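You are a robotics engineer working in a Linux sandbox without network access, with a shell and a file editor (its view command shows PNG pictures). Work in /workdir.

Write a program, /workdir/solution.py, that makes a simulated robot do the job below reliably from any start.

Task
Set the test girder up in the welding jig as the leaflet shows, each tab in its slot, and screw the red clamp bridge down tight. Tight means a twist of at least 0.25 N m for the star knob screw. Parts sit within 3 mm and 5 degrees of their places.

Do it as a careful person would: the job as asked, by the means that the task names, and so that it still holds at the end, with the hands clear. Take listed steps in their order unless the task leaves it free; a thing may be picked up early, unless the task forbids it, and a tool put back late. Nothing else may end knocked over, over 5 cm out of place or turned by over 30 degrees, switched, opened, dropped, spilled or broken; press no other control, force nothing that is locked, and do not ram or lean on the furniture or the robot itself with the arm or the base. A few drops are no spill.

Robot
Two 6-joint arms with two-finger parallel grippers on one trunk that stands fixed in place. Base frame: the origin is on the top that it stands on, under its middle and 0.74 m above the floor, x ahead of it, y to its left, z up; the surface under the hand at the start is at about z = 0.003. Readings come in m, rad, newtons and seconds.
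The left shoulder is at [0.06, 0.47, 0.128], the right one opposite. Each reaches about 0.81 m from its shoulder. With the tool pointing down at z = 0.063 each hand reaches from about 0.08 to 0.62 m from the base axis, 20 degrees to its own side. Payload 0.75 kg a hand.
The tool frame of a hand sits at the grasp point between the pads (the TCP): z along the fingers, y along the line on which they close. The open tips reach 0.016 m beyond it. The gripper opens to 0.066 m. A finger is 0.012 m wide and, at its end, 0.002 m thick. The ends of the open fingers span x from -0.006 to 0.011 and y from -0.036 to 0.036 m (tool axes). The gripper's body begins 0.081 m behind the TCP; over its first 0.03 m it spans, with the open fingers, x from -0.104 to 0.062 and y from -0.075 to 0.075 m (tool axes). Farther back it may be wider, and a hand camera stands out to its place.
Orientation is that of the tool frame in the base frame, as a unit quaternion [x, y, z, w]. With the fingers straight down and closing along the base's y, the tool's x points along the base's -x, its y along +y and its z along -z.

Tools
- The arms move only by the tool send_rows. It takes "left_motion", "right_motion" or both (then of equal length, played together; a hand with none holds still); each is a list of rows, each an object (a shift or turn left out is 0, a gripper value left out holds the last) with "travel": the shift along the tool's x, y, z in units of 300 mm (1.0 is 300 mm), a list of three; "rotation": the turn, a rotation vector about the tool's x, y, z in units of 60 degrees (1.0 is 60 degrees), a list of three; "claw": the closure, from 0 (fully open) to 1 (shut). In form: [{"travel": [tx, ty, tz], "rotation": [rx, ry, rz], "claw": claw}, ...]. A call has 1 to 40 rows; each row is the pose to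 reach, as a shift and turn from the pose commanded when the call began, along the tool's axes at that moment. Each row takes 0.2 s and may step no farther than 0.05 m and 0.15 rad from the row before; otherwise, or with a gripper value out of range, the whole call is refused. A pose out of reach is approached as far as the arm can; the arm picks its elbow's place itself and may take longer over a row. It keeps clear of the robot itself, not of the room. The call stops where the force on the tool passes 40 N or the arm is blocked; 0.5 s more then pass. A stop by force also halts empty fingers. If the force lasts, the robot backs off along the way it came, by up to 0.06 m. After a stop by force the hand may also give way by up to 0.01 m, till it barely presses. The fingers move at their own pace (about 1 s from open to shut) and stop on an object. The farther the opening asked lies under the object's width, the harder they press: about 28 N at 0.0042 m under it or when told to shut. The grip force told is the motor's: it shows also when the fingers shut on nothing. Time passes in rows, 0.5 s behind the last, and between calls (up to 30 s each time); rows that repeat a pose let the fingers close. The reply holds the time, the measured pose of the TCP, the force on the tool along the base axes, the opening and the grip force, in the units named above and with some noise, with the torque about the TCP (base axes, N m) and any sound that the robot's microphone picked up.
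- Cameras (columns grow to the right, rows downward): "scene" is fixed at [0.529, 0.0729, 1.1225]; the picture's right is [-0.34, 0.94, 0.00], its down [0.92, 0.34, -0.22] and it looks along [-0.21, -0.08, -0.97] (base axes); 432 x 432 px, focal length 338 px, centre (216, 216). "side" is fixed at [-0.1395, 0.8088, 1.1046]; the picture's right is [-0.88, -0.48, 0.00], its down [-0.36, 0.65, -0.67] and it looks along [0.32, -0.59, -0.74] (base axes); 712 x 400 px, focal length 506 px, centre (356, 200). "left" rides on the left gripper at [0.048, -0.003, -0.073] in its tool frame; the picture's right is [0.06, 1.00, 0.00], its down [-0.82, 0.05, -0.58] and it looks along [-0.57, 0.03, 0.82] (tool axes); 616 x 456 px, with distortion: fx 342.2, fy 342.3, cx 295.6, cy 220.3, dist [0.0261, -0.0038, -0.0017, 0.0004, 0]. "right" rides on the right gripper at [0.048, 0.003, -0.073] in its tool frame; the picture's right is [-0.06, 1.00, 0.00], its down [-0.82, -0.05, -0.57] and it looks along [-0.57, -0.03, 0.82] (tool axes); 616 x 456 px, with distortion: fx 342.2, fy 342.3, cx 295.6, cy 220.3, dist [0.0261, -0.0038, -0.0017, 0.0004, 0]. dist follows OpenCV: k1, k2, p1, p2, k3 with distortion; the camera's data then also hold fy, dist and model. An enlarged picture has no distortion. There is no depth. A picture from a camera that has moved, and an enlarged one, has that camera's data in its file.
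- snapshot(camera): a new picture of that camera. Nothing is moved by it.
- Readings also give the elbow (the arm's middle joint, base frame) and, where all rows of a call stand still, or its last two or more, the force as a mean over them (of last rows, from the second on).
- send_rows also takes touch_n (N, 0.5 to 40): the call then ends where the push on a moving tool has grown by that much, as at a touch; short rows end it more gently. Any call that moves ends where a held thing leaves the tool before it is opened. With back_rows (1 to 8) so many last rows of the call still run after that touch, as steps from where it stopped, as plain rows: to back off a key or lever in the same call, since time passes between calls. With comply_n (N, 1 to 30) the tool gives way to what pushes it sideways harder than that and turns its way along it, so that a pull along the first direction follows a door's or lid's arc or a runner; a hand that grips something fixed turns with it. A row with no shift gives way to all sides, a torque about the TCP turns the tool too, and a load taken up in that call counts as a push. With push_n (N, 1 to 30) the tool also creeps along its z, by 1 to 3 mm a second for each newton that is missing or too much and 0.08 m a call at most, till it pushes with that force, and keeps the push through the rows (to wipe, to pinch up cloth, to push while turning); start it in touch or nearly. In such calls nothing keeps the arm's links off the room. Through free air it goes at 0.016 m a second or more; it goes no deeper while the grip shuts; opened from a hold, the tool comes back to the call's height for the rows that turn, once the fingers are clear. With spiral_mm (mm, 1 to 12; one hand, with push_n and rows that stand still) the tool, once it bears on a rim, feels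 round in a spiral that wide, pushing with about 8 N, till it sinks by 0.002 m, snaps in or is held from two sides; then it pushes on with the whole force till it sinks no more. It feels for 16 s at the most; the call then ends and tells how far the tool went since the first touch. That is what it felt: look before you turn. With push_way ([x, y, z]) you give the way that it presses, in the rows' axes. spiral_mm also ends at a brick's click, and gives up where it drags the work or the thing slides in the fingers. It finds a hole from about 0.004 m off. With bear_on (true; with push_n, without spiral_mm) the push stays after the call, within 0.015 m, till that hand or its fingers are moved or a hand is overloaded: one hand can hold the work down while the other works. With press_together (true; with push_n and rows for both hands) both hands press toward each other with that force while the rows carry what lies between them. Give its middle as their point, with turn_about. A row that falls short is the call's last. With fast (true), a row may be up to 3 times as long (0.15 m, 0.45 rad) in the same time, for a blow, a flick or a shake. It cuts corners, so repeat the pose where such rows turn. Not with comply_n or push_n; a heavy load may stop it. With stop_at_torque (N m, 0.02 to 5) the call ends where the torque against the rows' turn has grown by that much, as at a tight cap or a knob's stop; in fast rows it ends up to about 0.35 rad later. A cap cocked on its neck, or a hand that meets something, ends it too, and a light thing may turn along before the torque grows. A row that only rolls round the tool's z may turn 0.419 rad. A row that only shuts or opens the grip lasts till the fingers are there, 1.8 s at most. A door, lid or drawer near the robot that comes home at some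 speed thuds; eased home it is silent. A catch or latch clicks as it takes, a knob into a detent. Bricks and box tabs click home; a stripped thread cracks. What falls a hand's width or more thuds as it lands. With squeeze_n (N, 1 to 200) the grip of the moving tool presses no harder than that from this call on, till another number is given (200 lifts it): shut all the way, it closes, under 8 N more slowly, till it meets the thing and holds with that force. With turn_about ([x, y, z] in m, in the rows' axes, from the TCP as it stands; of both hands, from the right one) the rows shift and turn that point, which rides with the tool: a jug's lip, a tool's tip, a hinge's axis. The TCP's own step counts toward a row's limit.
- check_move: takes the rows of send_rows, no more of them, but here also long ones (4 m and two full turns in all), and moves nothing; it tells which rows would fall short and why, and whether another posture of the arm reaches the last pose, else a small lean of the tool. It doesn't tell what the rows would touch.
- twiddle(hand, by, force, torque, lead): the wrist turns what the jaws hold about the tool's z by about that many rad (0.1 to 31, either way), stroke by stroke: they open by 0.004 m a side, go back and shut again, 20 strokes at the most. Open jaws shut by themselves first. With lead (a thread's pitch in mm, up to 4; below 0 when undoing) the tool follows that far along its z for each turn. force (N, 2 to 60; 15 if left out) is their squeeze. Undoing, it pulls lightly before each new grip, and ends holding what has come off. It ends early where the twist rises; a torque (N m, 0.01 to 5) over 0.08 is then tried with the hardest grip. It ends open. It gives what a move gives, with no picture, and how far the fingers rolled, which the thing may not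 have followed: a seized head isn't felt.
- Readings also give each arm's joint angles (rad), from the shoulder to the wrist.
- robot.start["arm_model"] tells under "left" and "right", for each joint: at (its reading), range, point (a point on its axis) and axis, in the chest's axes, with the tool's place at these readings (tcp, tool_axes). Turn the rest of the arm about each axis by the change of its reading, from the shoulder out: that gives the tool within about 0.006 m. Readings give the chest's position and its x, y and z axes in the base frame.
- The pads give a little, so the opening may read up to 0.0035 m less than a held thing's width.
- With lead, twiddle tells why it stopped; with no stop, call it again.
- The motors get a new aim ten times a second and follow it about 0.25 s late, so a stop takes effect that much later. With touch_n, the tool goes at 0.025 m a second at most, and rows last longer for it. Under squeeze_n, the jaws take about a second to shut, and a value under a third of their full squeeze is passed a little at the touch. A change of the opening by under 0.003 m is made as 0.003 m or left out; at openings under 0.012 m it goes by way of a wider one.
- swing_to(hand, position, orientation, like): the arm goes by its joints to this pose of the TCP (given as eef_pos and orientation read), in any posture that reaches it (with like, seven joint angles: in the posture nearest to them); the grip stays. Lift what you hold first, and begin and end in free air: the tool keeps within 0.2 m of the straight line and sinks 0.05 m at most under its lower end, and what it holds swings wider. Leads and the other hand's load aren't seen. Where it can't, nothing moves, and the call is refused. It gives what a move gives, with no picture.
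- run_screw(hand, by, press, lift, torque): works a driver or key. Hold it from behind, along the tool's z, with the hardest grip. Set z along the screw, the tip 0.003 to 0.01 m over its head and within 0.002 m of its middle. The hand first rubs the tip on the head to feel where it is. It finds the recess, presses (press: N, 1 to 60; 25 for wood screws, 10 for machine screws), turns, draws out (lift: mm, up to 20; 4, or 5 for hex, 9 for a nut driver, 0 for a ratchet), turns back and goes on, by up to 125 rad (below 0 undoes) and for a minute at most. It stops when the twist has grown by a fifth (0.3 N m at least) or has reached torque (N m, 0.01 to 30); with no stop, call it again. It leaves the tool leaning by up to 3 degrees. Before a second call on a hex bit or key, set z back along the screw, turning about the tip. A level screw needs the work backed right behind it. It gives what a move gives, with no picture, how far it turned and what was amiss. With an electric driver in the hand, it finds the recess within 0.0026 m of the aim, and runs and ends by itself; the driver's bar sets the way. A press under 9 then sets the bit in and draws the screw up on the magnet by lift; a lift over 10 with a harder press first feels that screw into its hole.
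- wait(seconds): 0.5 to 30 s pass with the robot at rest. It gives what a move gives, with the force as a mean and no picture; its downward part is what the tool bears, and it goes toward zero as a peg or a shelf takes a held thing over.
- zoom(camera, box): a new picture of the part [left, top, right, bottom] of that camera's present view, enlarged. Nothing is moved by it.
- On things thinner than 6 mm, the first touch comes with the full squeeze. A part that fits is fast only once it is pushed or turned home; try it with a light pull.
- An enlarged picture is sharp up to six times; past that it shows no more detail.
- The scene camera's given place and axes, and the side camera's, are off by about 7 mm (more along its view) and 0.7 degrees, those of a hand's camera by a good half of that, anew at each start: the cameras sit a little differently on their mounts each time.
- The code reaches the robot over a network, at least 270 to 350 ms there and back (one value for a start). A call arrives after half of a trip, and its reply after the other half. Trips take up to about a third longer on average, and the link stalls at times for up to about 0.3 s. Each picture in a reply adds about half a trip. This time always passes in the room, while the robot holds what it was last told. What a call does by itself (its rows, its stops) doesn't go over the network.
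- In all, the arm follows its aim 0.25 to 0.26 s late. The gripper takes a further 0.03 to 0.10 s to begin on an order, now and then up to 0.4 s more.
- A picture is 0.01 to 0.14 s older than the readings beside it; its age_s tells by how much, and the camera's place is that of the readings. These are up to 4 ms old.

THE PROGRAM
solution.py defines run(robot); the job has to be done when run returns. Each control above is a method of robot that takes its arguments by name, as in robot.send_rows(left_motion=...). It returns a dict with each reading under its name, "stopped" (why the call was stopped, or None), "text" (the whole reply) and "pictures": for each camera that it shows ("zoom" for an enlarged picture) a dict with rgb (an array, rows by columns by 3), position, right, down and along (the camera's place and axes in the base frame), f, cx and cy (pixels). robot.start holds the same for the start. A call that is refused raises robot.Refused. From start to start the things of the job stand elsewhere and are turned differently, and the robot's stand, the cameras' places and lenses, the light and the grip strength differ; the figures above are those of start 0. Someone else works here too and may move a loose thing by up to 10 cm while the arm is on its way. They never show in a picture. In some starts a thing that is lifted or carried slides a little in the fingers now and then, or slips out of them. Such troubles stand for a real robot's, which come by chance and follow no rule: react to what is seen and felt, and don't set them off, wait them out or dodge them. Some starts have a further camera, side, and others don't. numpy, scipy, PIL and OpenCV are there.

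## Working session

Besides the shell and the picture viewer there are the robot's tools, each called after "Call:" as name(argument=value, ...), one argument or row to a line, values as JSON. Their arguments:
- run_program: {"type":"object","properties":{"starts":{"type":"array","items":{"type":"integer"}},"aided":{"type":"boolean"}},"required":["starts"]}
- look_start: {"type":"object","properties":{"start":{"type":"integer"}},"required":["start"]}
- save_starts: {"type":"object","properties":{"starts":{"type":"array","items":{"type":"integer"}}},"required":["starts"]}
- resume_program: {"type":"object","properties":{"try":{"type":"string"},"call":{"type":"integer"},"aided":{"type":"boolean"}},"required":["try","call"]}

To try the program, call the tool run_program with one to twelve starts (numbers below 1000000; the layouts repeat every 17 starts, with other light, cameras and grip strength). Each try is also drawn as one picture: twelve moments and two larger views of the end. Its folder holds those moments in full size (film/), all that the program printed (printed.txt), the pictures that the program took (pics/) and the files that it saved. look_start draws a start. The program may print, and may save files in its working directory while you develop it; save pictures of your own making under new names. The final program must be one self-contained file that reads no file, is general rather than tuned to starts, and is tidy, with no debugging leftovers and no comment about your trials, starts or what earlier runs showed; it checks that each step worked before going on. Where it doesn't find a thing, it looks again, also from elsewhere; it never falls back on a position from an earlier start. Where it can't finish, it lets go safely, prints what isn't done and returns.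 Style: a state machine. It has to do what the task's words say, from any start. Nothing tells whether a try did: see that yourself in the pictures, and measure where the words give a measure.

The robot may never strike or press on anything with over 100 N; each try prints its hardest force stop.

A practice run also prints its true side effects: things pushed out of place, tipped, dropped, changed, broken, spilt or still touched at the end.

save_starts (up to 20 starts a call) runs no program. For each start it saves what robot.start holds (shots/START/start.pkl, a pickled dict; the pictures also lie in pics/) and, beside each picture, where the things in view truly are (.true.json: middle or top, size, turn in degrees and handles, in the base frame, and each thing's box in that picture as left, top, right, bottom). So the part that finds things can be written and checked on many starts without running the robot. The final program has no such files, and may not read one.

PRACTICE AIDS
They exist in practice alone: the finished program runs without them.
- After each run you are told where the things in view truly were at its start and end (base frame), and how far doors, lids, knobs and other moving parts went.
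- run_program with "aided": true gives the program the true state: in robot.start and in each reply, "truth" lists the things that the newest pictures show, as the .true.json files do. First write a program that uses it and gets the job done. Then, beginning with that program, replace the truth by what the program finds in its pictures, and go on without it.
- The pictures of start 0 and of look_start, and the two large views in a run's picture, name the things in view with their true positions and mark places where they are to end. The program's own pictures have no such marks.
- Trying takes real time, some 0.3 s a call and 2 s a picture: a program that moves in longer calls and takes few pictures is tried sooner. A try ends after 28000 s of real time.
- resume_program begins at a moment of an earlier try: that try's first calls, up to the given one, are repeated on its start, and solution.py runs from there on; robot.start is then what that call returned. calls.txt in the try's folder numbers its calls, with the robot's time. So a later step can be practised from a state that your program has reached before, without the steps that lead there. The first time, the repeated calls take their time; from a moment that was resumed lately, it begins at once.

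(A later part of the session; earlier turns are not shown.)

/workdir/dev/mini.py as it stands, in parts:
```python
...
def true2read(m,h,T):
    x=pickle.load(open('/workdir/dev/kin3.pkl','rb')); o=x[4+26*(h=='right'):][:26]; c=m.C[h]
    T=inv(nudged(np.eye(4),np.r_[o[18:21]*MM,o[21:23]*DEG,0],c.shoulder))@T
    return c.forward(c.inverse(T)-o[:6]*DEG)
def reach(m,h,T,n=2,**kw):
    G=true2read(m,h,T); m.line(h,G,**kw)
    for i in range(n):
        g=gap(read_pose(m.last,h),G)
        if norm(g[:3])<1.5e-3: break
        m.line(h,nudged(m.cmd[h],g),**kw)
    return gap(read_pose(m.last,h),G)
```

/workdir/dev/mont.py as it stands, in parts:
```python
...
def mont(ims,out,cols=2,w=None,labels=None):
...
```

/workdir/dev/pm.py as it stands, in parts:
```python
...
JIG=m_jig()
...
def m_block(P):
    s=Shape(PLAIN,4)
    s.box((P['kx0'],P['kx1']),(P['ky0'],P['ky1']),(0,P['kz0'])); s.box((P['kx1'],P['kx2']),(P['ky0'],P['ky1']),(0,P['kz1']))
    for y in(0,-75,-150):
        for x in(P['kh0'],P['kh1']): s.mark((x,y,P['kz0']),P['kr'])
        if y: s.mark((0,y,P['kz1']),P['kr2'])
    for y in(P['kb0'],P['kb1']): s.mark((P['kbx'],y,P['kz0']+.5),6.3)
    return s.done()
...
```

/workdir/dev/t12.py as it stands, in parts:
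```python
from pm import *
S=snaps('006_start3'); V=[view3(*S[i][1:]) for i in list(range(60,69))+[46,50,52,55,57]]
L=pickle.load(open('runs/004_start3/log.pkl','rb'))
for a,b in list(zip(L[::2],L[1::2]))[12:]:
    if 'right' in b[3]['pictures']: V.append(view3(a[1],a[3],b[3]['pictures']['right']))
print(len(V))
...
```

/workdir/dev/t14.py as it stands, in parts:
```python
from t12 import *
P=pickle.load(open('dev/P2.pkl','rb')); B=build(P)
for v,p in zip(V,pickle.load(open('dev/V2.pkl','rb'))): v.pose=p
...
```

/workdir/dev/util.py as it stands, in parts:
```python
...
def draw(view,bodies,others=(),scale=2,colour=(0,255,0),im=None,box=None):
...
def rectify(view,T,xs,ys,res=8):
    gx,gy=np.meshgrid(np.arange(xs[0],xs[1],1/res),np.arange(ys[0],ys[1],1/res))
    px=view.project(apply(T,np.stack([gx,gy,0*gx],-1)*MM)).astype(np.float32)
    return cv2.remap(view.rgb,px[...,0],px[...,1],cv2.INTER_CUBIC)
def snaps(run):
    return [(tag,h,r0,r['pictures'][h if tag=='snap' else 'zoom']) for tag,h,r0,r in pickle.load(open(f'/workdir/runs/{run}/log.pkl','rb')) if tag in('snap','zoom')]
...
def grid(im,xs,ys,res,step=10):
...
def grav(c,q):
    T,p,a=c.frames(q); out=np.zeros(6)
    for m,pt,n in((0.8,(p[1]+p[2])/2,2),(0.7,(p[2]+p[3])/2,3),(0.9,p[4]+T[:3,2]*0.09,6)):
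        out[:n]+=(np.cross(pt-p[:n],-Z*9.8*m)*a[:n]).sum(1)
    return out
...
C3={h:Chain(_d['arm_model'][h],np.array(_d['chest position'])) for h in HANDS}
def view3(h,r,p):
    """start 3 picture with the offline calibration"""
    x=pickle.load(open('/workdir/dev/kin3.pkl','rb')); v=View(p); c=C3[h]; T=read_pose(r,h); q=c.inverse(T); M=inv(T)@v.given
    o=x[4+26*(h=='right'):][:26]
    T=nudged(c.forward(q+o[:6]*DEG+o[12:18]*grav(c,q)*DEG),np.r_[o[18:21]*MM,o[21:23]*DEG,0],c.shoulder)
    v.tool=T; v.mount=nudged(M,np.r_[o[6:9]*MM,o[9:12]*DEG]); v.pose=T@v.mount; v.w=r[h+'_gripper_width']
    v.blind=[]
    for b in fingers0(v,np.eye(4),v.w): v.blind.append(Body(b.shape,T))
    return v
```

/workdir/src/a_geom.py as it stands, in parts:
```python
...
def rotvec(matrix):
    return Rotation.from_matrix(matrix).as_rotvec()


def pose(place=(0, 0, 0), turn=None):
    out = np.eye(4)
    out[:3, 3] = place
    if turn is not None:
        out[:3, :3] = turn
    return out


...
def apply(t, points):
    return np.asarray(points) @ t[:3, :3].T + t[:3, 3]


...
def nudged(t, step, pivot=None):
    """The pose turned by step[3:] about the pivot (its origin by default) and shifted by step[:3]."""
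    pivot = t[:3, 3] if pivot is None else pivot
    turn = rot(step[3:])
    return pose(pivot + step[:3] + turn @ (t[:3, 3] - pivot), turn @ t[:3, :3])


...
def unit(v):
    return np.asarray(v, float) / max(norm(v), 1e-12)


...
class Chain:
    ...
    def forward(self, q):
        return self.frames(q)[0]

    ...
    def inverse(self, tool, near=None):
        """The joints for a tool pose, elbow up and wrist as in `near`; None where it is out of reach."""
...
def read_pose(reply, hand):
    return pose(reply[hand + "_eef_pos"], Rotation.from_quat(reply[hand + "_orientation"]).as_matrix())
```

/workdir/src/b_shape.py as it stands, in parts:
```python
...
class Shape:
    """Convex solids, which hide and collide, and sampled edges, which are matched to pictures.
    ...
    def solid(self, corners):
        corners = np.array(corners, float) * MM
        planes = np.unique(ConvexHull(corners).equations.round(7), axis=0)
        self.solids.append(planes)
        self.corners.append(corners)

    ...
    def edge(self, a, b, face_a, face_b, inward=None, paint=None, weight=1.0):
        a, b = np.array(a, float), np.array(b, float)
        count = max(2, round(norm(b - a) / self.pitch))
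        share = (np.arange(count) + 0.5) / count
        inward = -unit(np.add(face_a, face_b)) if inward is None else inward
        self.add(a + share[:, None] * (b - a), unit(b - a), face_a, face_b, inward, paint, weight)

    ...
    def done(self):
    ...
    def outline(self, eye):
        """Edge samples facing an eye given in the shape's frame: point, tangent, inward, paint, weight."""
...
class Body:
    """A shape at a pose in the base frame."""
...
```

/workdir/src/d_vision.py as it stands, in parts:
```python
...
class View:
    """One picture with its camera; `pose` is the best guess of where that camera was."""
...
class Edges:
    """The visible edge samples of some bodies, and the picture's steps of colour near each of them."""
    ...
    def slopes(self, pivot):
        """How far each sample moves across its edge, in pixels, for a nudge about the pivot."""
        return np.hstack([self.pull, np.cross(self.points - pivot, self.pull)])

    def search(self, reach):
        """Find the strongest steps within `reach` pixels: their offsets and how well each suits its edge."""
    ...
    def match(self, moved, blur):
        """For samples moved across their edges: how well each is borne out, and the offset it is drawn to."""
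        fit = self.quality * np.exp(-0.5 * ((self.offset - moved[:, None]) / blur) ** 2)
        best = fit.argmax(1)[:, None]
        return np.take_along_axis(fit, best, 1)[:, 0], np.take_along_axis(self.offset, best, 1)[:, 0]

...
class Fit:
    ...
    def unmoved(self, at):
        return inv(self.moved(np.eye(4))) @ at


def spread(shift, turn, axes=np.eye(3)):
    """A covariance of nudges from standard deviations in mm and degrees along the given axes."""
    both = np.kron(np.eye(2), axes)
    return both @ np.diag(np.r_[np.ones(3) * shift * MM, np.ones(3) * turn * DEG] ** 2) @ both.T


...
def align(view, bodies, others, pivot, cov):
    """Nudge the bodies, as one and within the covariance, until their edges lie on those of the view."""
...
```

View /workdir/dev/a.png

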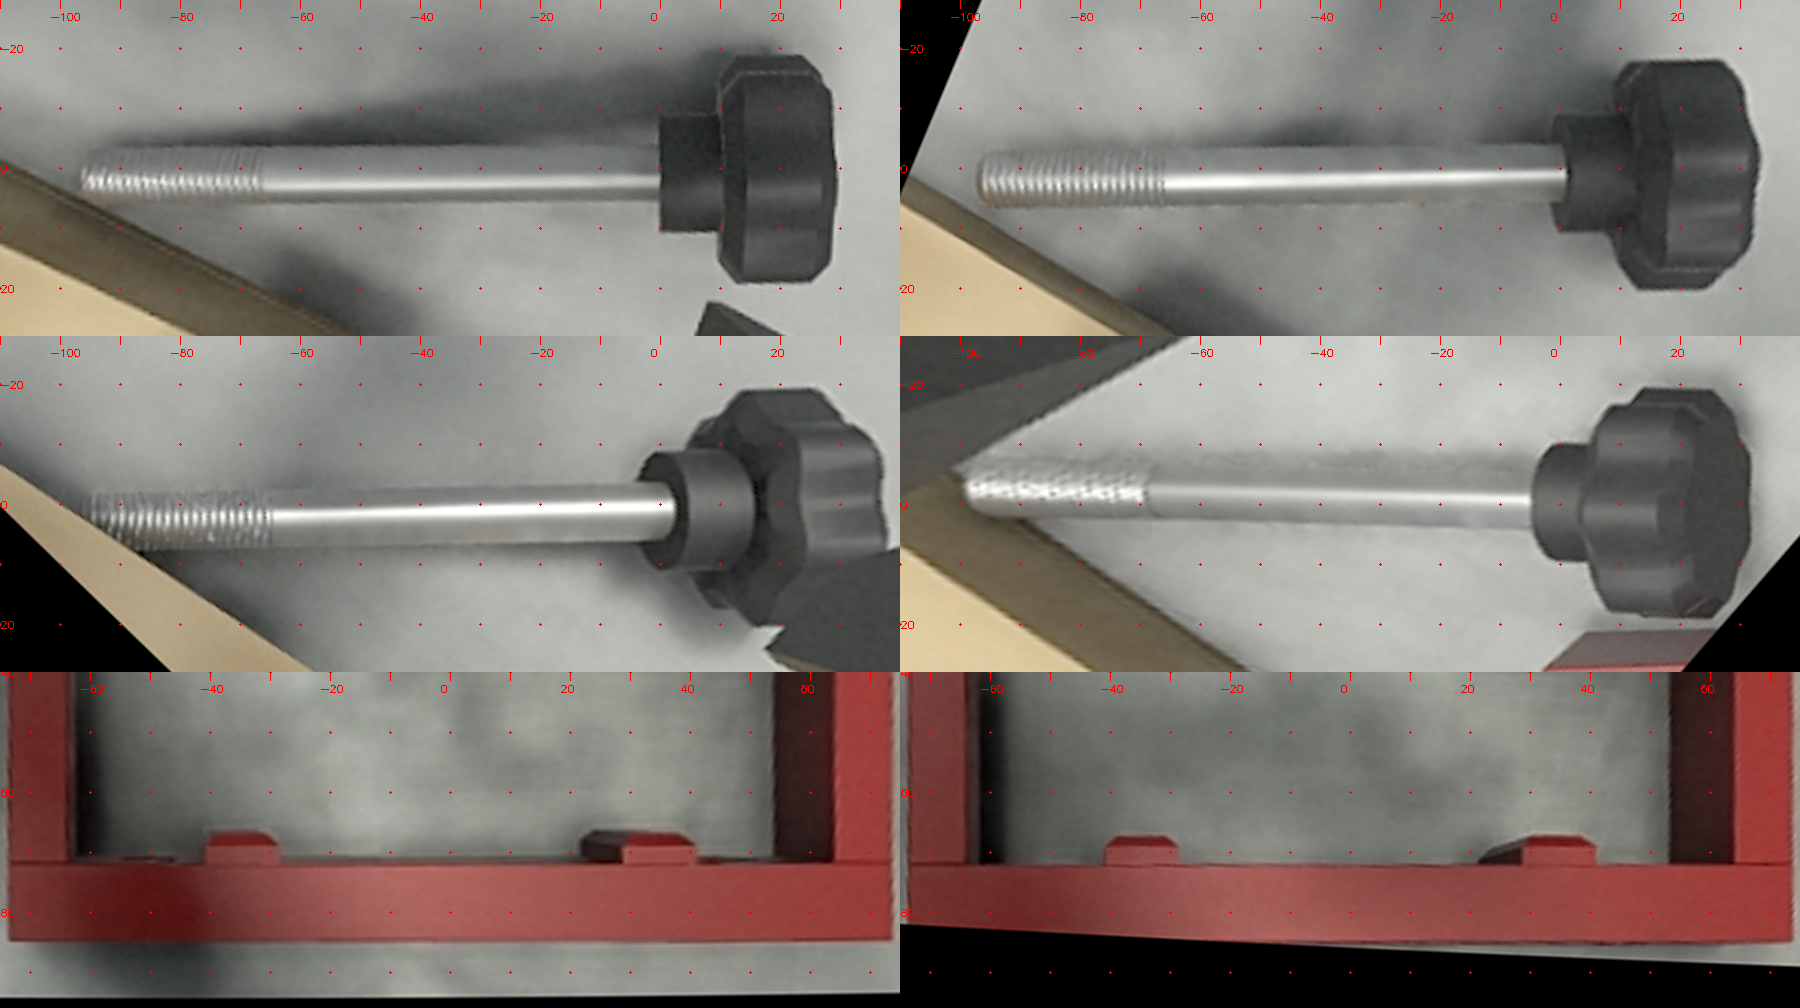

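View /workdir/dev/b.png

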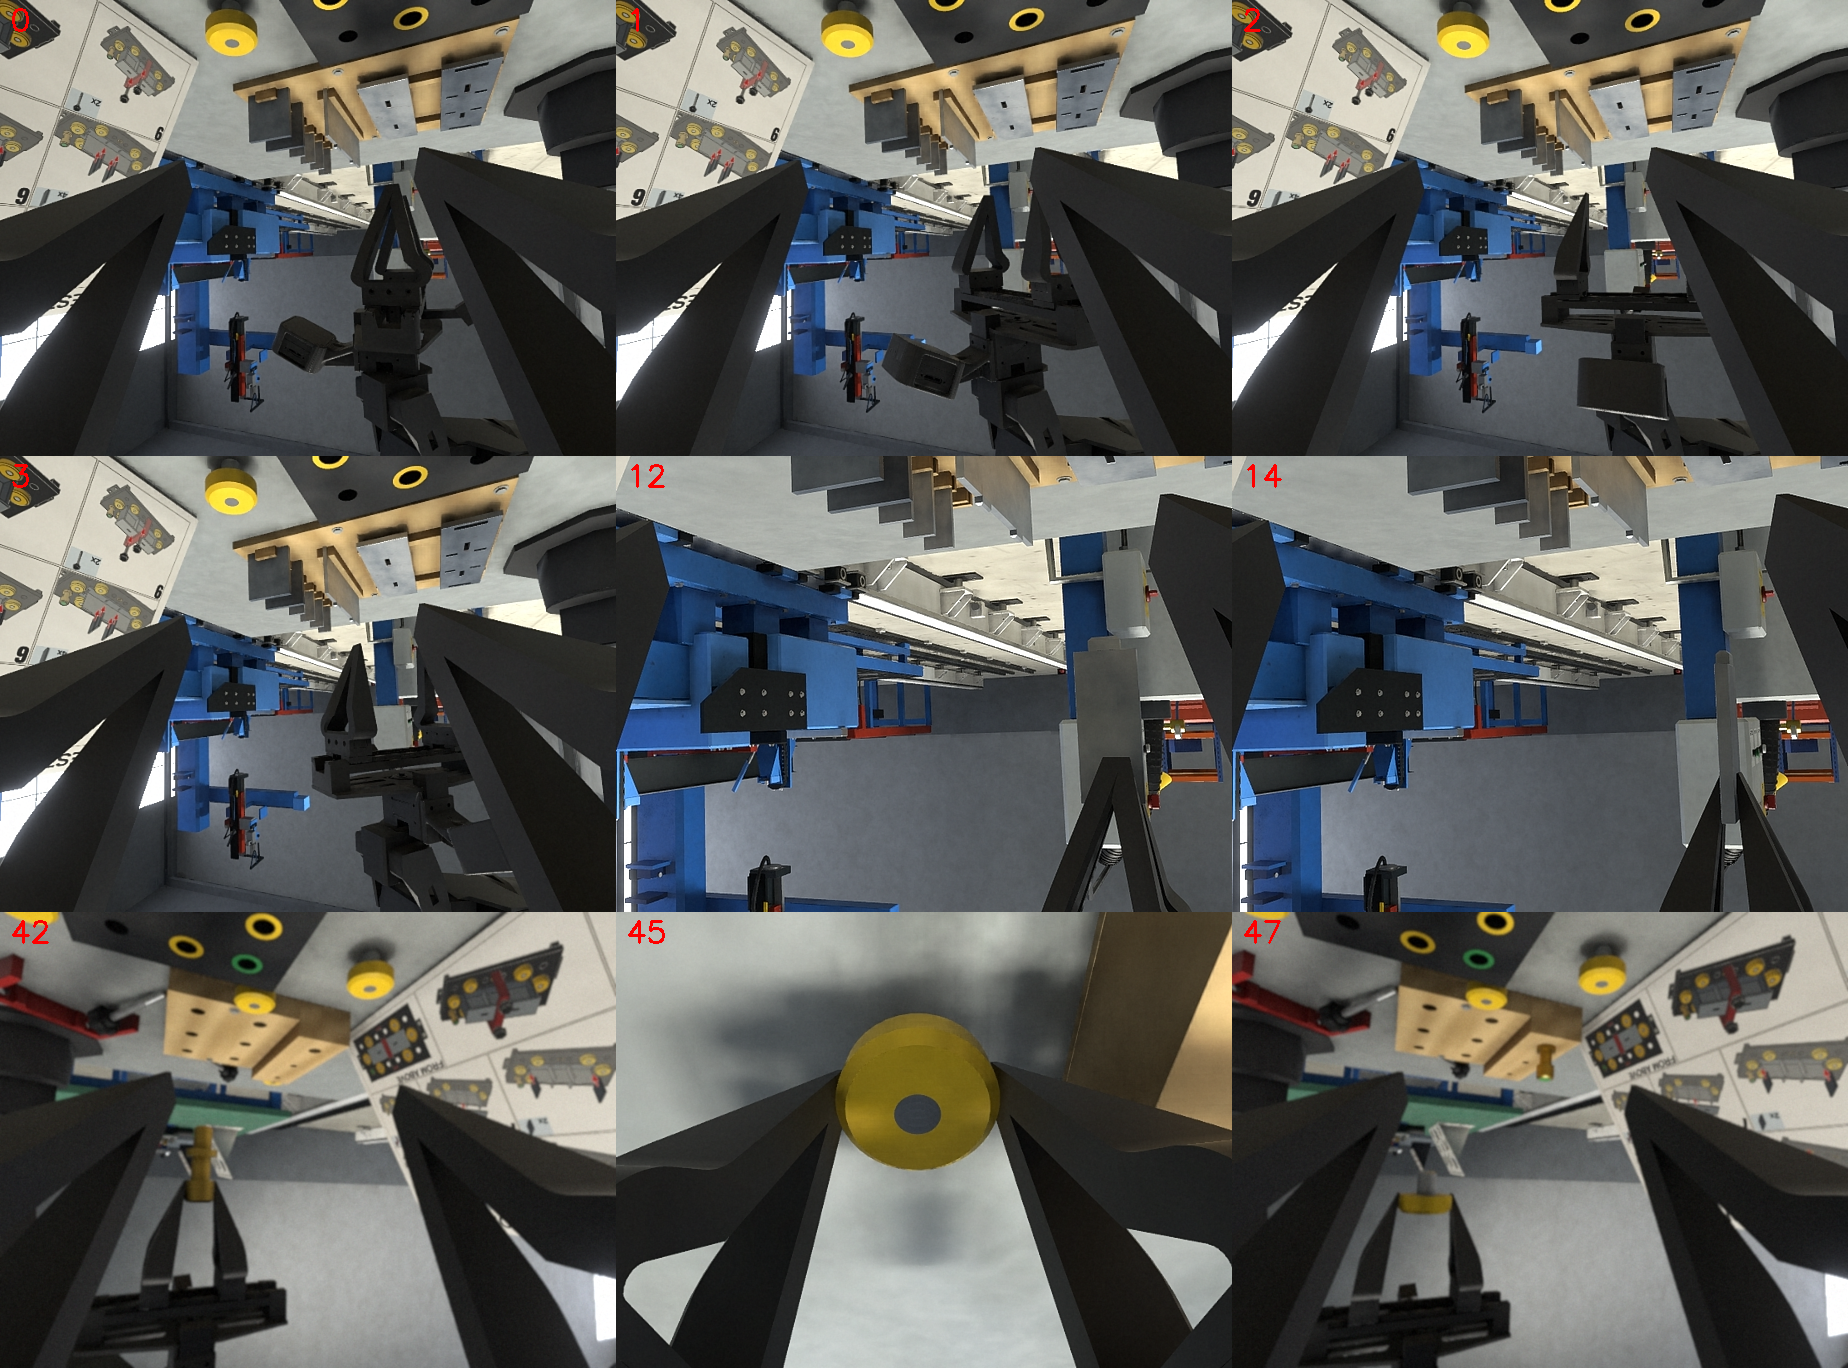

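```bash
cd /workdir; cat > dev/t11.py <<'E'
from pm import *
S=snaps('006_start3')
print([(i,S[i][1],S[i][2][S[i][1]+'_gripper_width']) for i in range(14)])
g=lambda im:(np.clip(im/255,0,1)**0.5*255).astype(np.uint8)
mont([cv2.putText(g(S[i][3]['rgb'][:,:,::-1]).copy(),str(i),(10,30),0,1,(0,0,255),2) for i in (0,1,2,3,4,5,7,9,11)],'dev/b.png',3)
x=pickle.load(open('/workdir/dev/kin3.pkl','rb')); print(x[4:16],x[30:42])
E
python3 dev/t11.py
```

```text
[(0, 'left', 0.0661), (1, 'left', 0.045), (2, 'left', 0.025), (3, 'left', 0.025), (4, 'left', 0.0059), (5, 'left', 0.0), (6, 'left', 0.0), (7, 'left', 0.0657), (8, 'right', 0.0661), (9, 'right', 0.045), (10, 'right', 0.025), (11, 'right', 0.0059), (12, 'right', 0.0), (13, 'right', 0.0661)]
[-0.15  0.09 -0.13  0.48 -0.01  4.71  4.55  3.19 -1.68  0.1   0.29  0.08] [ 0.13  0.45  0.4  -1.18  0.89  6.41  0.59 -1.13 -0.81  0.11  0.13  0.2 ]
```

View /workdir/dev/b.png

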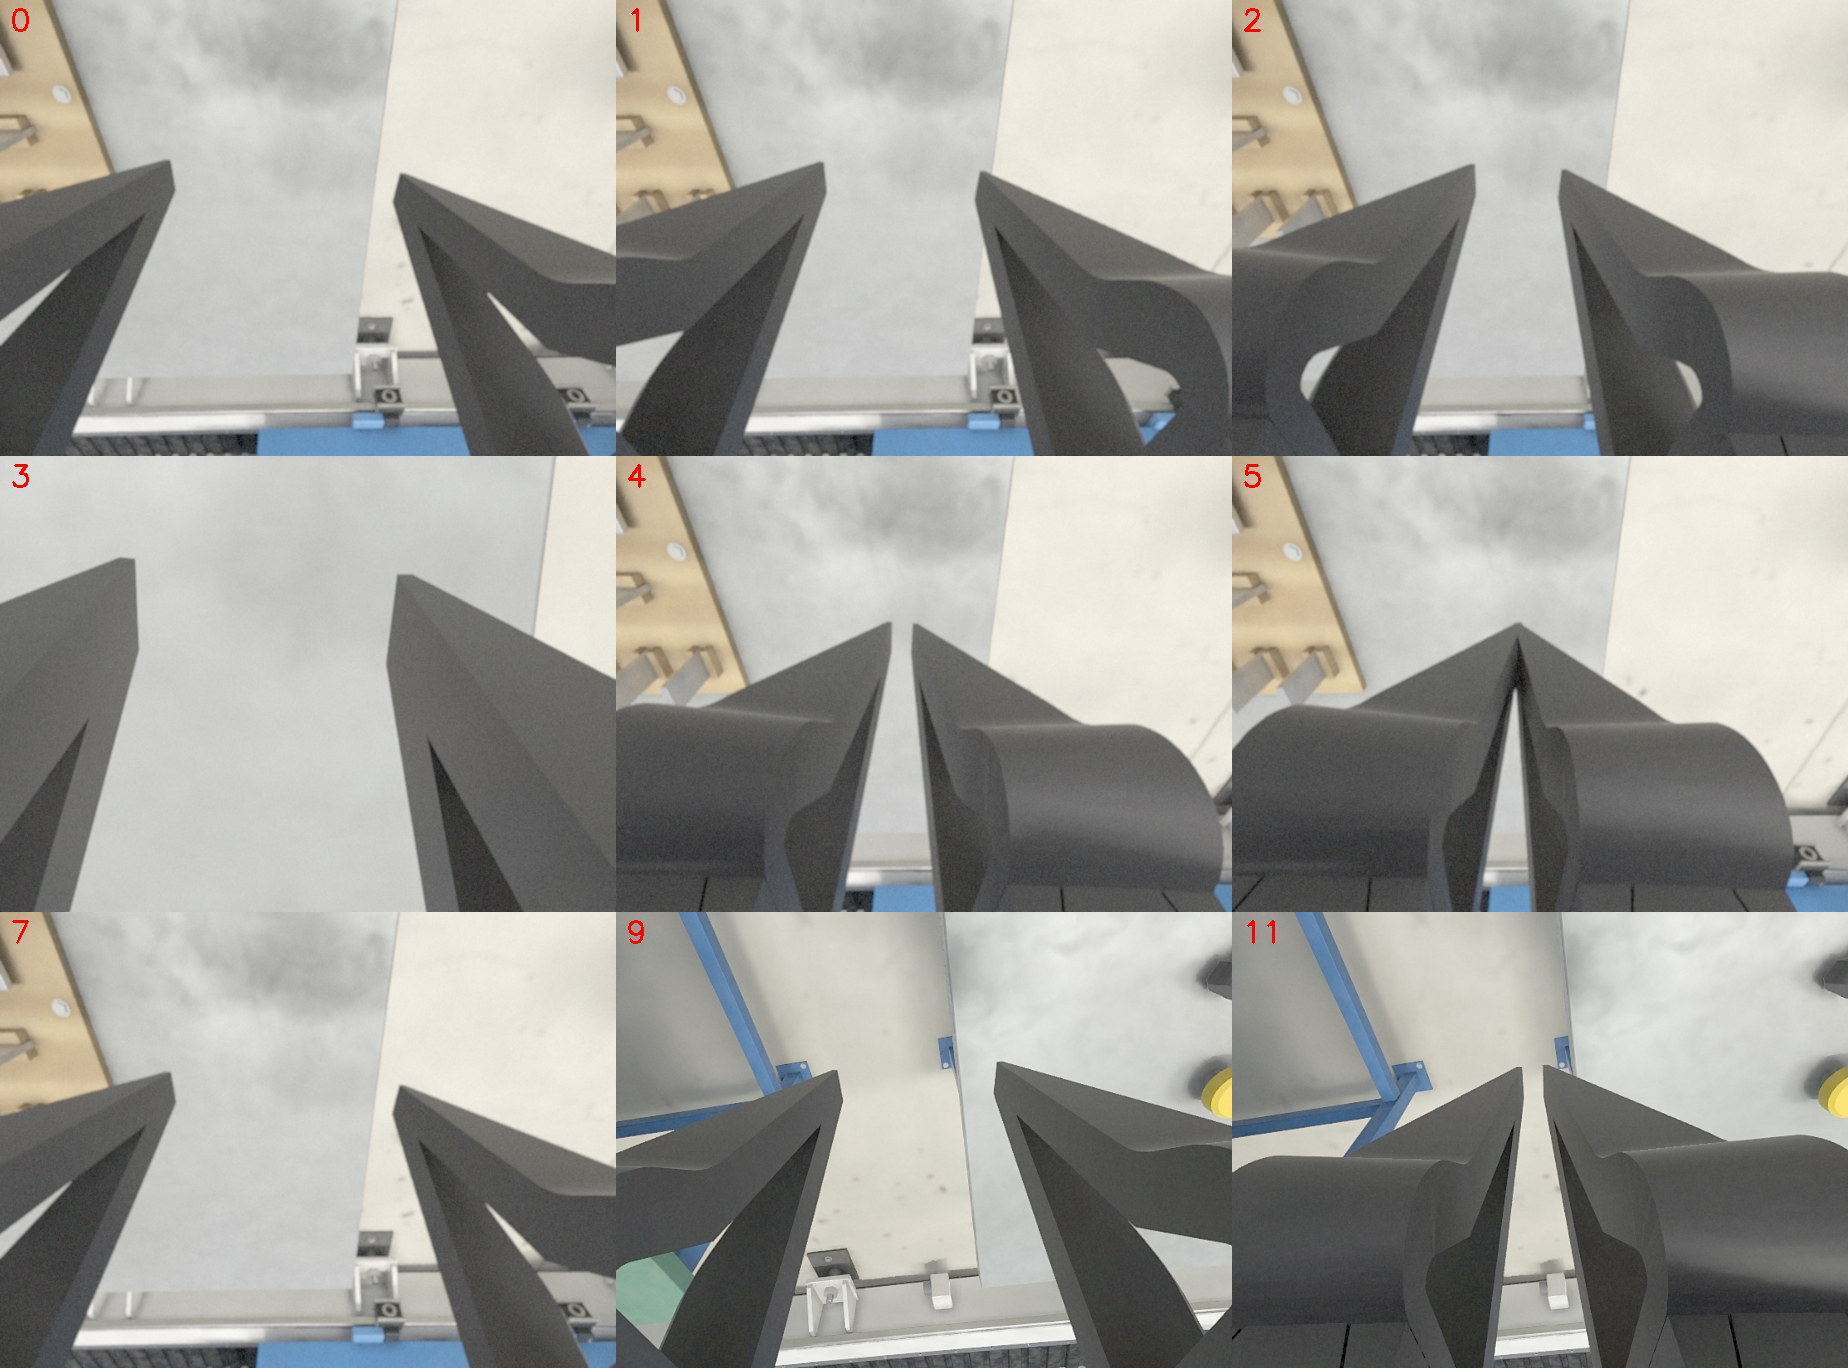

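```bash
cd /workdir; cat > dev/t15.py <<'E'
from pm import *
from scipy.optimize import least_squares
S=snaps('006_start3')
x=pickle.load(open('/workdir/dev/kin3.pkl','rb'))
items=[]
for i in range(14):
    _,h,r,p=S[i]; w=r[h+'_gripper_width']
    if w<0.003: continue
    v=View(p); M=inv(read_pose(r,h))@v.given
    items.append((('s3',h),v,M,w))
prior={('s3',h):(x[4+26*(h=='right'):][6:12],np.array([.3,.3,1,.1,.1,.25])) for h in HANDS}
for n in range(17):
    if n==3: continue
    d=pickle.load(open(f'shots/{n}/start.pkl','rb'))
    for h in HANDS:
        v=View(d['pictures'][h]); items.append(((n,h),v,inv(read_pose(d,h))@v.given,d[h+'_gripper_width'])); prior[(n,h)]=(np.zeros(6),np.array([2.3]*3+[.25]*3))
keys=list(prior)
# lines: tipA(x,y,16) far inner; tipB near inner; far end; outer near tip; outer near end
F0=np.array([-6,0.,7,0,-15,2.5,7,1.8,17,14,16.])
def lines(F):
    z=F[10]; A=[F[0],F[1],z]; B=[F[2],F[3],z]
    return [(A,B),(A,[F[4],F[5],-30]),([F[6],F[7],z],[F[8],F[9],-15])]
def fing(F,w):
    out=[]
    for sg in(1,-1):
        s=Shape(BLACK,1.5); s.solid([(0,0,-200),(1,0,-200),(0,1,-200),(0,0,-201)])
        m=np.array([1,sg,1])
        for (a,b),inw in zip(lines(F),([0,0,-1],[1,1,0],[-1,-1,0])):
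            a,b=np.array(a),np.array(b); f=unit([1,0,-1]); s.edge(a*m,b*m,f,f,np.array(inw)*m)
        out.append(Body(s.done(),pose(Y*sg*w/2)))
    return out
F=F0.copy(); O={k:prior[k][0].copy() for k in keys}
def mount(M,o): return nudged(M,np.r_[o[:3]*MM,o[3:]*DEG])
def solve(use,reach,rounds):
  global F
  for it in range(rounds):
    ks=[k for k in keys if k in use]; n=11+6*len(ks); H=np.zeros((n,n)); g=np.zeros(n)
    sdF=np.r_[[3]*10,.15]; H[:11,:11]=np.diag(1/sdF**2); g[:11]=(F0-F)/sdF**2; sup=[]
    for j,k in enumerate(ks):
        sl=slice(11+6*j,17+6*j); H[sl,sl]+=np.diag(1/prior[k][1]**2); g[sl]+=(prior[k][0]-O[k])/prior[k][1]**2
    for k,v,M,w in items:
        if k not in use: continue
        v.pose=mount(M,O[k]); B=fing(F,w); e=Edges(v,B,[]); e.search(reach[it]); b,t=e.match(np.zeros(len(e.points)),reach[it]/2)
        A=np.zeros((len(b),n)); j=ks.index(k)
        A[:,11+6*j:17+6*j]=-e.slopes(v.eye)*np.r_[[MM]*3,[DEG]*3]
        for q in range(11):
            pts=np.vstack([apply(c.pose,c.shape.outline(apply(inv(c.pose),v.eye))[:,:3]) for c in fing(F+np.eye(11)[q]*.01,w)])
            d,i=cKDTree(pts).query(e.points); A[:,q]=np.where(d<1e-4,((pts[i]-e.points)*e.pull).sum(1)/.01,0)
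        W=e.weight*b/0.5; H+=A.T@(A*W[:,None]); g+=A.T@(W*t); sup.append((e.weight@b)/e.weight.sum())
    d=np.linalg.solve(H,g); F=F+d[:11]
    for j,k in enumerate(ks): O[k]+=d[11+6*j:17+6*j]
  print(F,np.sqrt(np.diag(np.linalg.inv(H)))[:11]); print(np.array(sup))
solve(keys[:2],(25,20,12,6,4,3),6); print([O[k] for k in keys[:2]])
for k,v,M,w in items:
    if k in keys[2:]:
        v.pose=M; f=align(v,fing(F,w),[],v.eye,spread(2.5,.25)); s=gap(M,f.unmoved(M)); O[k]=np.r_[s[:3]/MM,s[3:]/DEG]
solve(keys,(4,3,3),3); print([O[k] for k in keys[:2]]); A=np.array([O[k] for k in keys[2:]]); print(A.mean(0),A.std(0)); print(A[:8])
mont([draw(v,fing(F,w),scale=1) for k,v,M,w in [items[i] for i in (0,2,3,4,7,9,14,17,20)]],'dev/a.png',3)
print(np.array([np.r_[M[:3,3]*1000,rotvec(M[:3,:3])/DEG] for k,v,M,w in items[-6:]]),[v.focal for k,v,M,w in items[-6:]])
E
time python3 dev/t15.py
```

```text
[ -1.14  -0.11   7.    -0.06 -18.18   4.72   8.73   1.66  15.    15.05  15.96] [0.25 0.03 3.   0.05 0.25 0.05 0.26 0.28 0.24 0.24 0.15]
[0.88 0.87 0.9  0.84 0.83 0.81 0.75 0.9  0.91 0.94 0.73]
[array([ 4.18,  2.2 ,  0.12, -0.06,  0.31, -0.13]), array([ 0.95, -0.38, -1.17,  0.3 ,  0.1 , -0.09])]
[ -0.96  -0.09   7.    -0.05 -17.89   4.68   8.92   1.64  15.09  15.04  15.82] [0.2  0.02 3.   0.04 0.22 0.04 0.2  0.19 0.21 0.19 0.14]
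[0.88 0.88 0.9  0.83 0.83 0.82 0.76 0.9  0.92 0.94 0.73 0.38 0.88 0.88 0.85 0.93 0.86 0.91 0.85 0.9  0.86 0.92 0.86 0.91 0.87 0.93 0.86 0.88 0.9  0.86 0.89 0.82 0.87
 0.9  0.93 0.9  0.88 0.93 0.89 0.91 0.84 0.85 0.92]
[array([ 4.3 ,  2.2 , -0.13, -0.05,  0.37, -0.13]), array([ 1.07, -0.37, -1.4 ,  0.3 ,  0.15, -0.08])]
[-0.44 -0.11  1.12 -0.04 -0.01 -0.01] [2.9  1.89 3.59 0.19 0.22 0.27]
[[-4.53  1.73 -0.54 -0.16  0.02  0.05]
 [-0.99  0.45 -3.2  -0.02  0.04  0.07]
 [ 4.43  1.82 -3.57 -0.21 -0.    0.19]
 [-2.93 -5.19  4.42 -0.12  0.09  0.02]
 [-2.08  1.55  3.72  0.06  0.15 -0.19]
 [-4.07 -2.98  1.31  0.03 -0.21  0.15]
 [ 1.58 -2.63  3.79  0.07 -0.16 -0.2 ]
 [-1.65 -0.19 -1.54  0.01 -0.01  0.12]]
[[ 47.95  -3.45 -74.04 -28.14 -26.45  83.63]
 [ 46.84   2.28 -72.86 -26.88 -28.42  90.16]
 [ 48.05  -2.45 -74.32 -27.98 -26.43  83.69]
 [ 47.87   2.2  -72.63 -26.82 -28.45  90.33]
 [ 47.49  -3.4  -74.64 -27.94 -26.44  83.56]
 [ 46.77   3.43 -73.02 -26.69 -28.5   90.2 ]] [array([342.2, 342.3]), array([342.2, 342.3]), array([342.2, 342.3]), array([342.2, 342.3]), array([342.2, 342.3]), array([342.2, 342.3])]
real	0m3.863s
user	0m5.654s
sys	0m0.400s
```

View /workdir/dev/a.png

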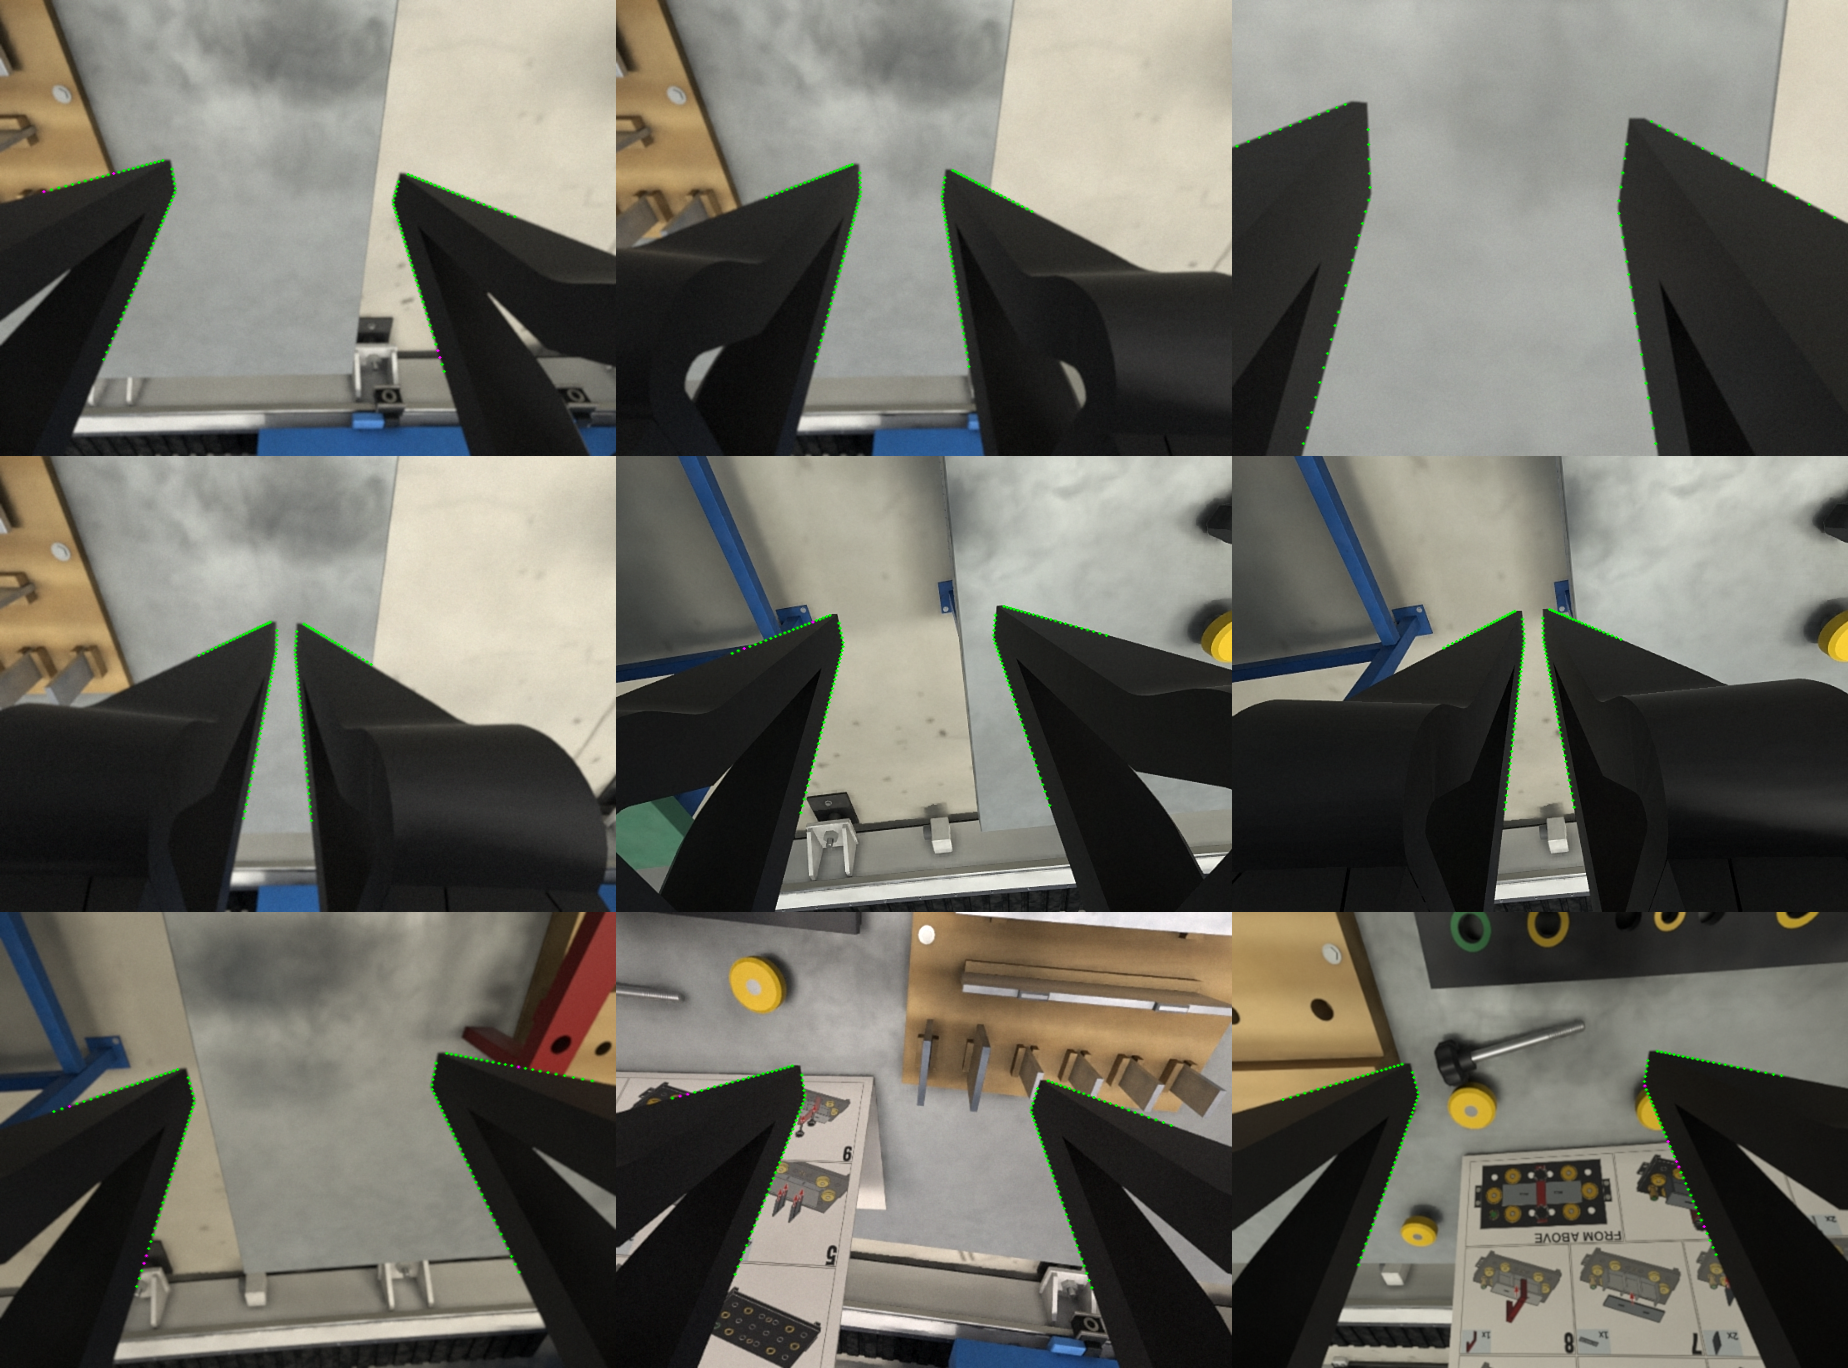

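```bash
cd /workdir; cat > dev/t16.py <<'E'
from pm import *
from scipy.optimize import least_squares
S=snaps('006_start3')
P=pickle.load(open('dev/P2.pkl','rb')); P['kz0']=26; P['kz1']=46
BL=m_block(P)
def fing(w,T):
    out=[]
    for sg in(1,-1):
        s=Shape(BLACK,1.5); s.solid([(0,0,-200),(1,0,-200),(0,1,-200),(0,0,-201)]); m=np.array([1,sg,1])
        for (a,b),inw in zip([([-.96,-.09,15.82],[7,-.05,15.82]),([-.96,-.09,15.82],[-17.89,4.68,-30]),([8.92,1.64,15.82],[15.09,15.04,-15])],([0,0,-1],[1,1,0],[-1,-1,0])):
            f=unit([1,0,-1]); s.edge(np.array(a)*m,np.array(b)*m,f,f,np.array(inw)*m)
        out.append(Body(s.done(),T@pose(Y*sg*w/2)))
    return out
D=[]
J=pose([.278,.05,.03])
for i,(tag,h,r,p) in enumerate(S):
    if tag!='snap' or i<14: continue
    v=view3(h,r,p); v.pose=pose([.0014,.001,0])@v.pose
    f=align(v,[Body(JIG,J)],[],J[:3,3],spread(3,.5))
    if f.amount<60: continue
    T=read_pose(r,h); q=C3[h].inverse(T); M=inv(T)@v.given
    est=f.unmoved(v.pose)
    v.pose=M; v.blind=[]; g=align(v,fing(v.w,np.eye(4)),[],v.eye,spread(3,.25)); s=gap(M,g.unmoved(M))
    D.append((h,q,M,est,np.linalg.cholesky(np.linalg.inv(f.cov+spread(.1,.02))).T,grav(C3[h],q),np.r_[s[:3]/MM,s[3:]/DEG],i))
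pickle.dump(D,open('dev/D16.pkl','wb'))
for h in HANDS:
    A=np.array([d[6] for d in D if d[0]==h]); print(h,len(A),np.median(A,0),A.std(0)); print(np.array([d[1] for d in D if d[0]==h]).std(0))
E
python3 dev/t16.py; cat > dev/t17.py <<'E'
from pm import *
from scipy.optimize import least_squares
D=pickle.load(open('dev/D16.pkl','rb')); J=pose([.278,.05,.03])
FM={'left':np.array([4.3,2.2,-.13,-.05,.37,-.13]),'right':np.array([1.07,-.37,-1.4,.3,.15,-.08])}
for h in HANDS:
  E=[d for d in D if d[0]==h]; c=C3[h]
  for name,sm,ss,st in (('free',1,1,0),('fixed',0,1,0),('fixed+tool',0,1,1),('fixed nosag',0,0,0),('free nosag',1,0,0)):
    sd=np.r_[[3]*5,6,np.array([3]*3+[.5]*3)*sm,np.array([0,.5,.5,1,1,0])*ss,3,3,3,.5,.5,np.array([2,2,2,1,1])*st]
    def res(u,raw=False):
        o=u*sd; R=[]
        for _,q,M,est,L,g,_,_ in E:
            T=c.forward(q+o[:6]*DEG+o[12:18]*g*DEG); T=nudged(T,np.r_[o[18:21]*MM,o[21:23]*DEG,0],c.shoulder)@nudged(np.eye(4),np.r_[o[23:26]*MM,o[26:28]*DEG,0])
            m=FM[h]+o[6:12]; cam=T@nudged(M,np.r_[m[:3]*MM,m[3:]*DEG]); e=gap(J,cam@inv(est)@J)
            R.append(np.r_[e[:3]/MM,e[3:]/DEG] if raw else L@e)
        return np.array(R) if raw else np.r_[np.ravel(R),u]
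    s=least_squares(res,np.zeros(28)); o=s.x*sd; sg=np.sqrt(np.diag(np.linalg.inv(s.jac.T@s.jac)))*sd
    print(h,name,'chi2 %.0f/%d'%(2*s.cost,6*len(E)),res(s.x,True).std(0)); print('   q',o[:6],'m',o[6:12],'±',sg[6:9],'sag',o[13:17],'base',o[18:23],'tool',o[23:])
E
python3 dev/t17.py
```

```text
left 24 [ 4.46  2.68  0.26 -0.12  0.28 -0.06] [0.3  0.36 0.23 0.05 0.06 0.07]
[0.2  0.24 0.33 0.27 0.29 1.17]
right 19 [ 0.77 -1.14 -1.12  0.25  0.1  -0.17] [0.57 0.52 0.21 0.06 0.05 0.05]
[0.21 0.38 0.5  0.32 0.34 1.27]
left free chi2 112/144 [0.12 0.12 0.19 0.04 0.07 0.02]
   q [-0.17  0.19 -0.12  0.47 -0.01  4.84] m [ 0.25  0.82 -1.41  0.14 -0.07  0.06] ± [0.06 0.45 0.25] sag [ 0.   -0.03 -0.06 -0.1 ] base [-0.67 -0.53 -1.96 -0.04 -0.12] tool [0. 0. 0. 0. 0.]
left fixed chi2 326/144 [0.18 0.17 0.25 0.1  0.17 0.04]
   q [-0.2   0.61 -0.02  0.46 -0.14  4.84] m [ 0. -0. -0.  0. -0. -0.] ± [0. 0. 0.] sag [-0.   -0.04  0.32  0.21] base [-0.62  0.12 -0.37 -0.41 -0.31] tool [0. 0. 0. 0. 0.]
left fixed+tool chi2 112/144 [0.12 0.12 0.19 0.04 0.07 0.02]
   q [-0.17  0.2  -0.12  0.47 -0.01  4.9 ] m [-0. -0. -0. -0. -0.  0.] ± [0. 0. 0.] sag [ 0.   -0.03 -0.05 -0.09] base [-0.67 -0.53 -1.94 -0.04 -0.12] tool [ 0.16  0.59 -1.45  0.14 -0.07]
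left fixed nosag chi2 445/144 [0.24 0.27 0.27 0.09 0.16 0.04]
   q [-0.17  0.08 -0.14  0.48 -0.17  4.88] m [-0.  0. -0. -0.  0.  0.] ± [0. 0. 0.] sag [-0.  0. -0.  0.] base [-0.77  0.03 -0.2   0.02 -0.01] tool [0. 0. 0. 0. 0.]
left free nosag chi2 119/144 [0.12 0.12 0.19 0.05 0.08 0.02]
   q [-0.16  0.28 -0.26  0.47 -0.03  4.84] m [ 0.2   0.83 -1.01  0.14 -0.06  0.06] ± [0.06 0.45 0.1 ] sag [-0.  0. -0. -0.] base [-0.8  -0.35 -1.36 -0.07 -0.12] tool [0. 0. 0. 0. 0.]
right free chi2 117/114 [0.14 0.14 0.17 0.09 0.05 0.02]
   q [ 0.22  0.5   0.37 -1.09  0.86  6.64] m [-0.47 -0.93  0.76 -0.2  -0.02  0.13] ± [0.07 0.42 0.26] sag [-0.    0.   -0.01  0.06] base [ 4.96  2.43  0.84 -0.01 -0.66] tool [0. 0. 0. 0. 0.]
right fixed chi2 623/114 [0.3  0.43 0.44 0.13 0.13 0.08]
   q [ 0.24  0.02 -0.14 -1.14  0.92  6.86] m [-0.  0.  0. -0.  0.  0.] ± [0. 0. 0.] sag [ 0.01  0.19 -0.   -0.19] base [ 5.55  3.51 -0.34 -0.15 -0.51] tool [0. 0. 0. 0. 0.]
right fixed+tool chi2 118/114 [0.14 0.14 0.17 0.09 0.05 0.02]
   q [ 0.22  0.5   0.37 -1.09  0.86  6.77] m [ 0.  0. -0.  0. -0.  0.] ± [0. 0. 0.] sag [-0.    0.   -0.01  0.06] base [ 4.96  2.43  0.83 -0.01 -0.66] tool [-0.5  -0.78  0.74 -0.2  -0.02]
right fixed nosag chi2 673/114 [0.31 0.41 0.46 0.13 0.15 0.08]
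   q [ 0.25  0.38  0.45 -1.15  0.89  6.87] m [ 0.  0.  0. -0. -0. -0.] ± [0. 0. 0.] sag [ 0. -0.  0.  0.] base [ 5.31  3.07  0.1   0.   -0.61] tool [0. 0. 0. 0. 0.]
right free nosag chi2 122/114 [0.15 0.15 0.17 0.09 0.04 0.02]
   q [ 0.22  0.42  0.42 -1.08  0.87  6.64] m [-0.45 -0.92  0.65 -0.2  -0.03  0.14] ± [0.07 0.42 0.12] sag [-0.  0. -0.  0.] base [ 5.08  2.56  0.66 -0.02 -0.66] tool [0. 0. 0. 0. 0.]
```

```bash
cd /workdir; cat > dev/t18.py <<'E'
from pm import *
ims=[]
for n in (0,1,3,4,8,9):
    d=pickle.load(open(f'shots/{n}/start.pkl','rb')); v=View(d['pictures']['scene'])
    print(n,list(d['pictures']),v.eye,v.focal)
    im=rectify(v,pose([0,0,0],np.column_stack([Y,X,-Z])),(-900,900),(-250,900),0.5)
    ims.append(grid(im,(-900,900),(-250,900),0.5,100))
mont(ims,'dev/a.png',2)
E
python3 dev/t18.py
```

```text
0 ['scene', 'right', 'left', 'side'] [0.53 0.07 1.12] [338.5 338.5]
1 ['scene', 'right', 'left', 'side'] [ 0.02 -0.14  1.14] [322. 322.]
3 ['scene', 'right', 'left', 'side'] [-0.11 -0.1   1.13] [353.6 353.6]
4 ['scene', 'right', 'left', 'side'] [ 0.47 -0.04  1.49] [472.7 472.7]
8 ['scene', 'right', 'left', 'side'] [ 0.3  -0.02  1.21] [376.3 376.3]
9 ['scene', 'right', 'left', 'side'] [ 0.13 -0.17  1.19] [385.6 385.6]
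```

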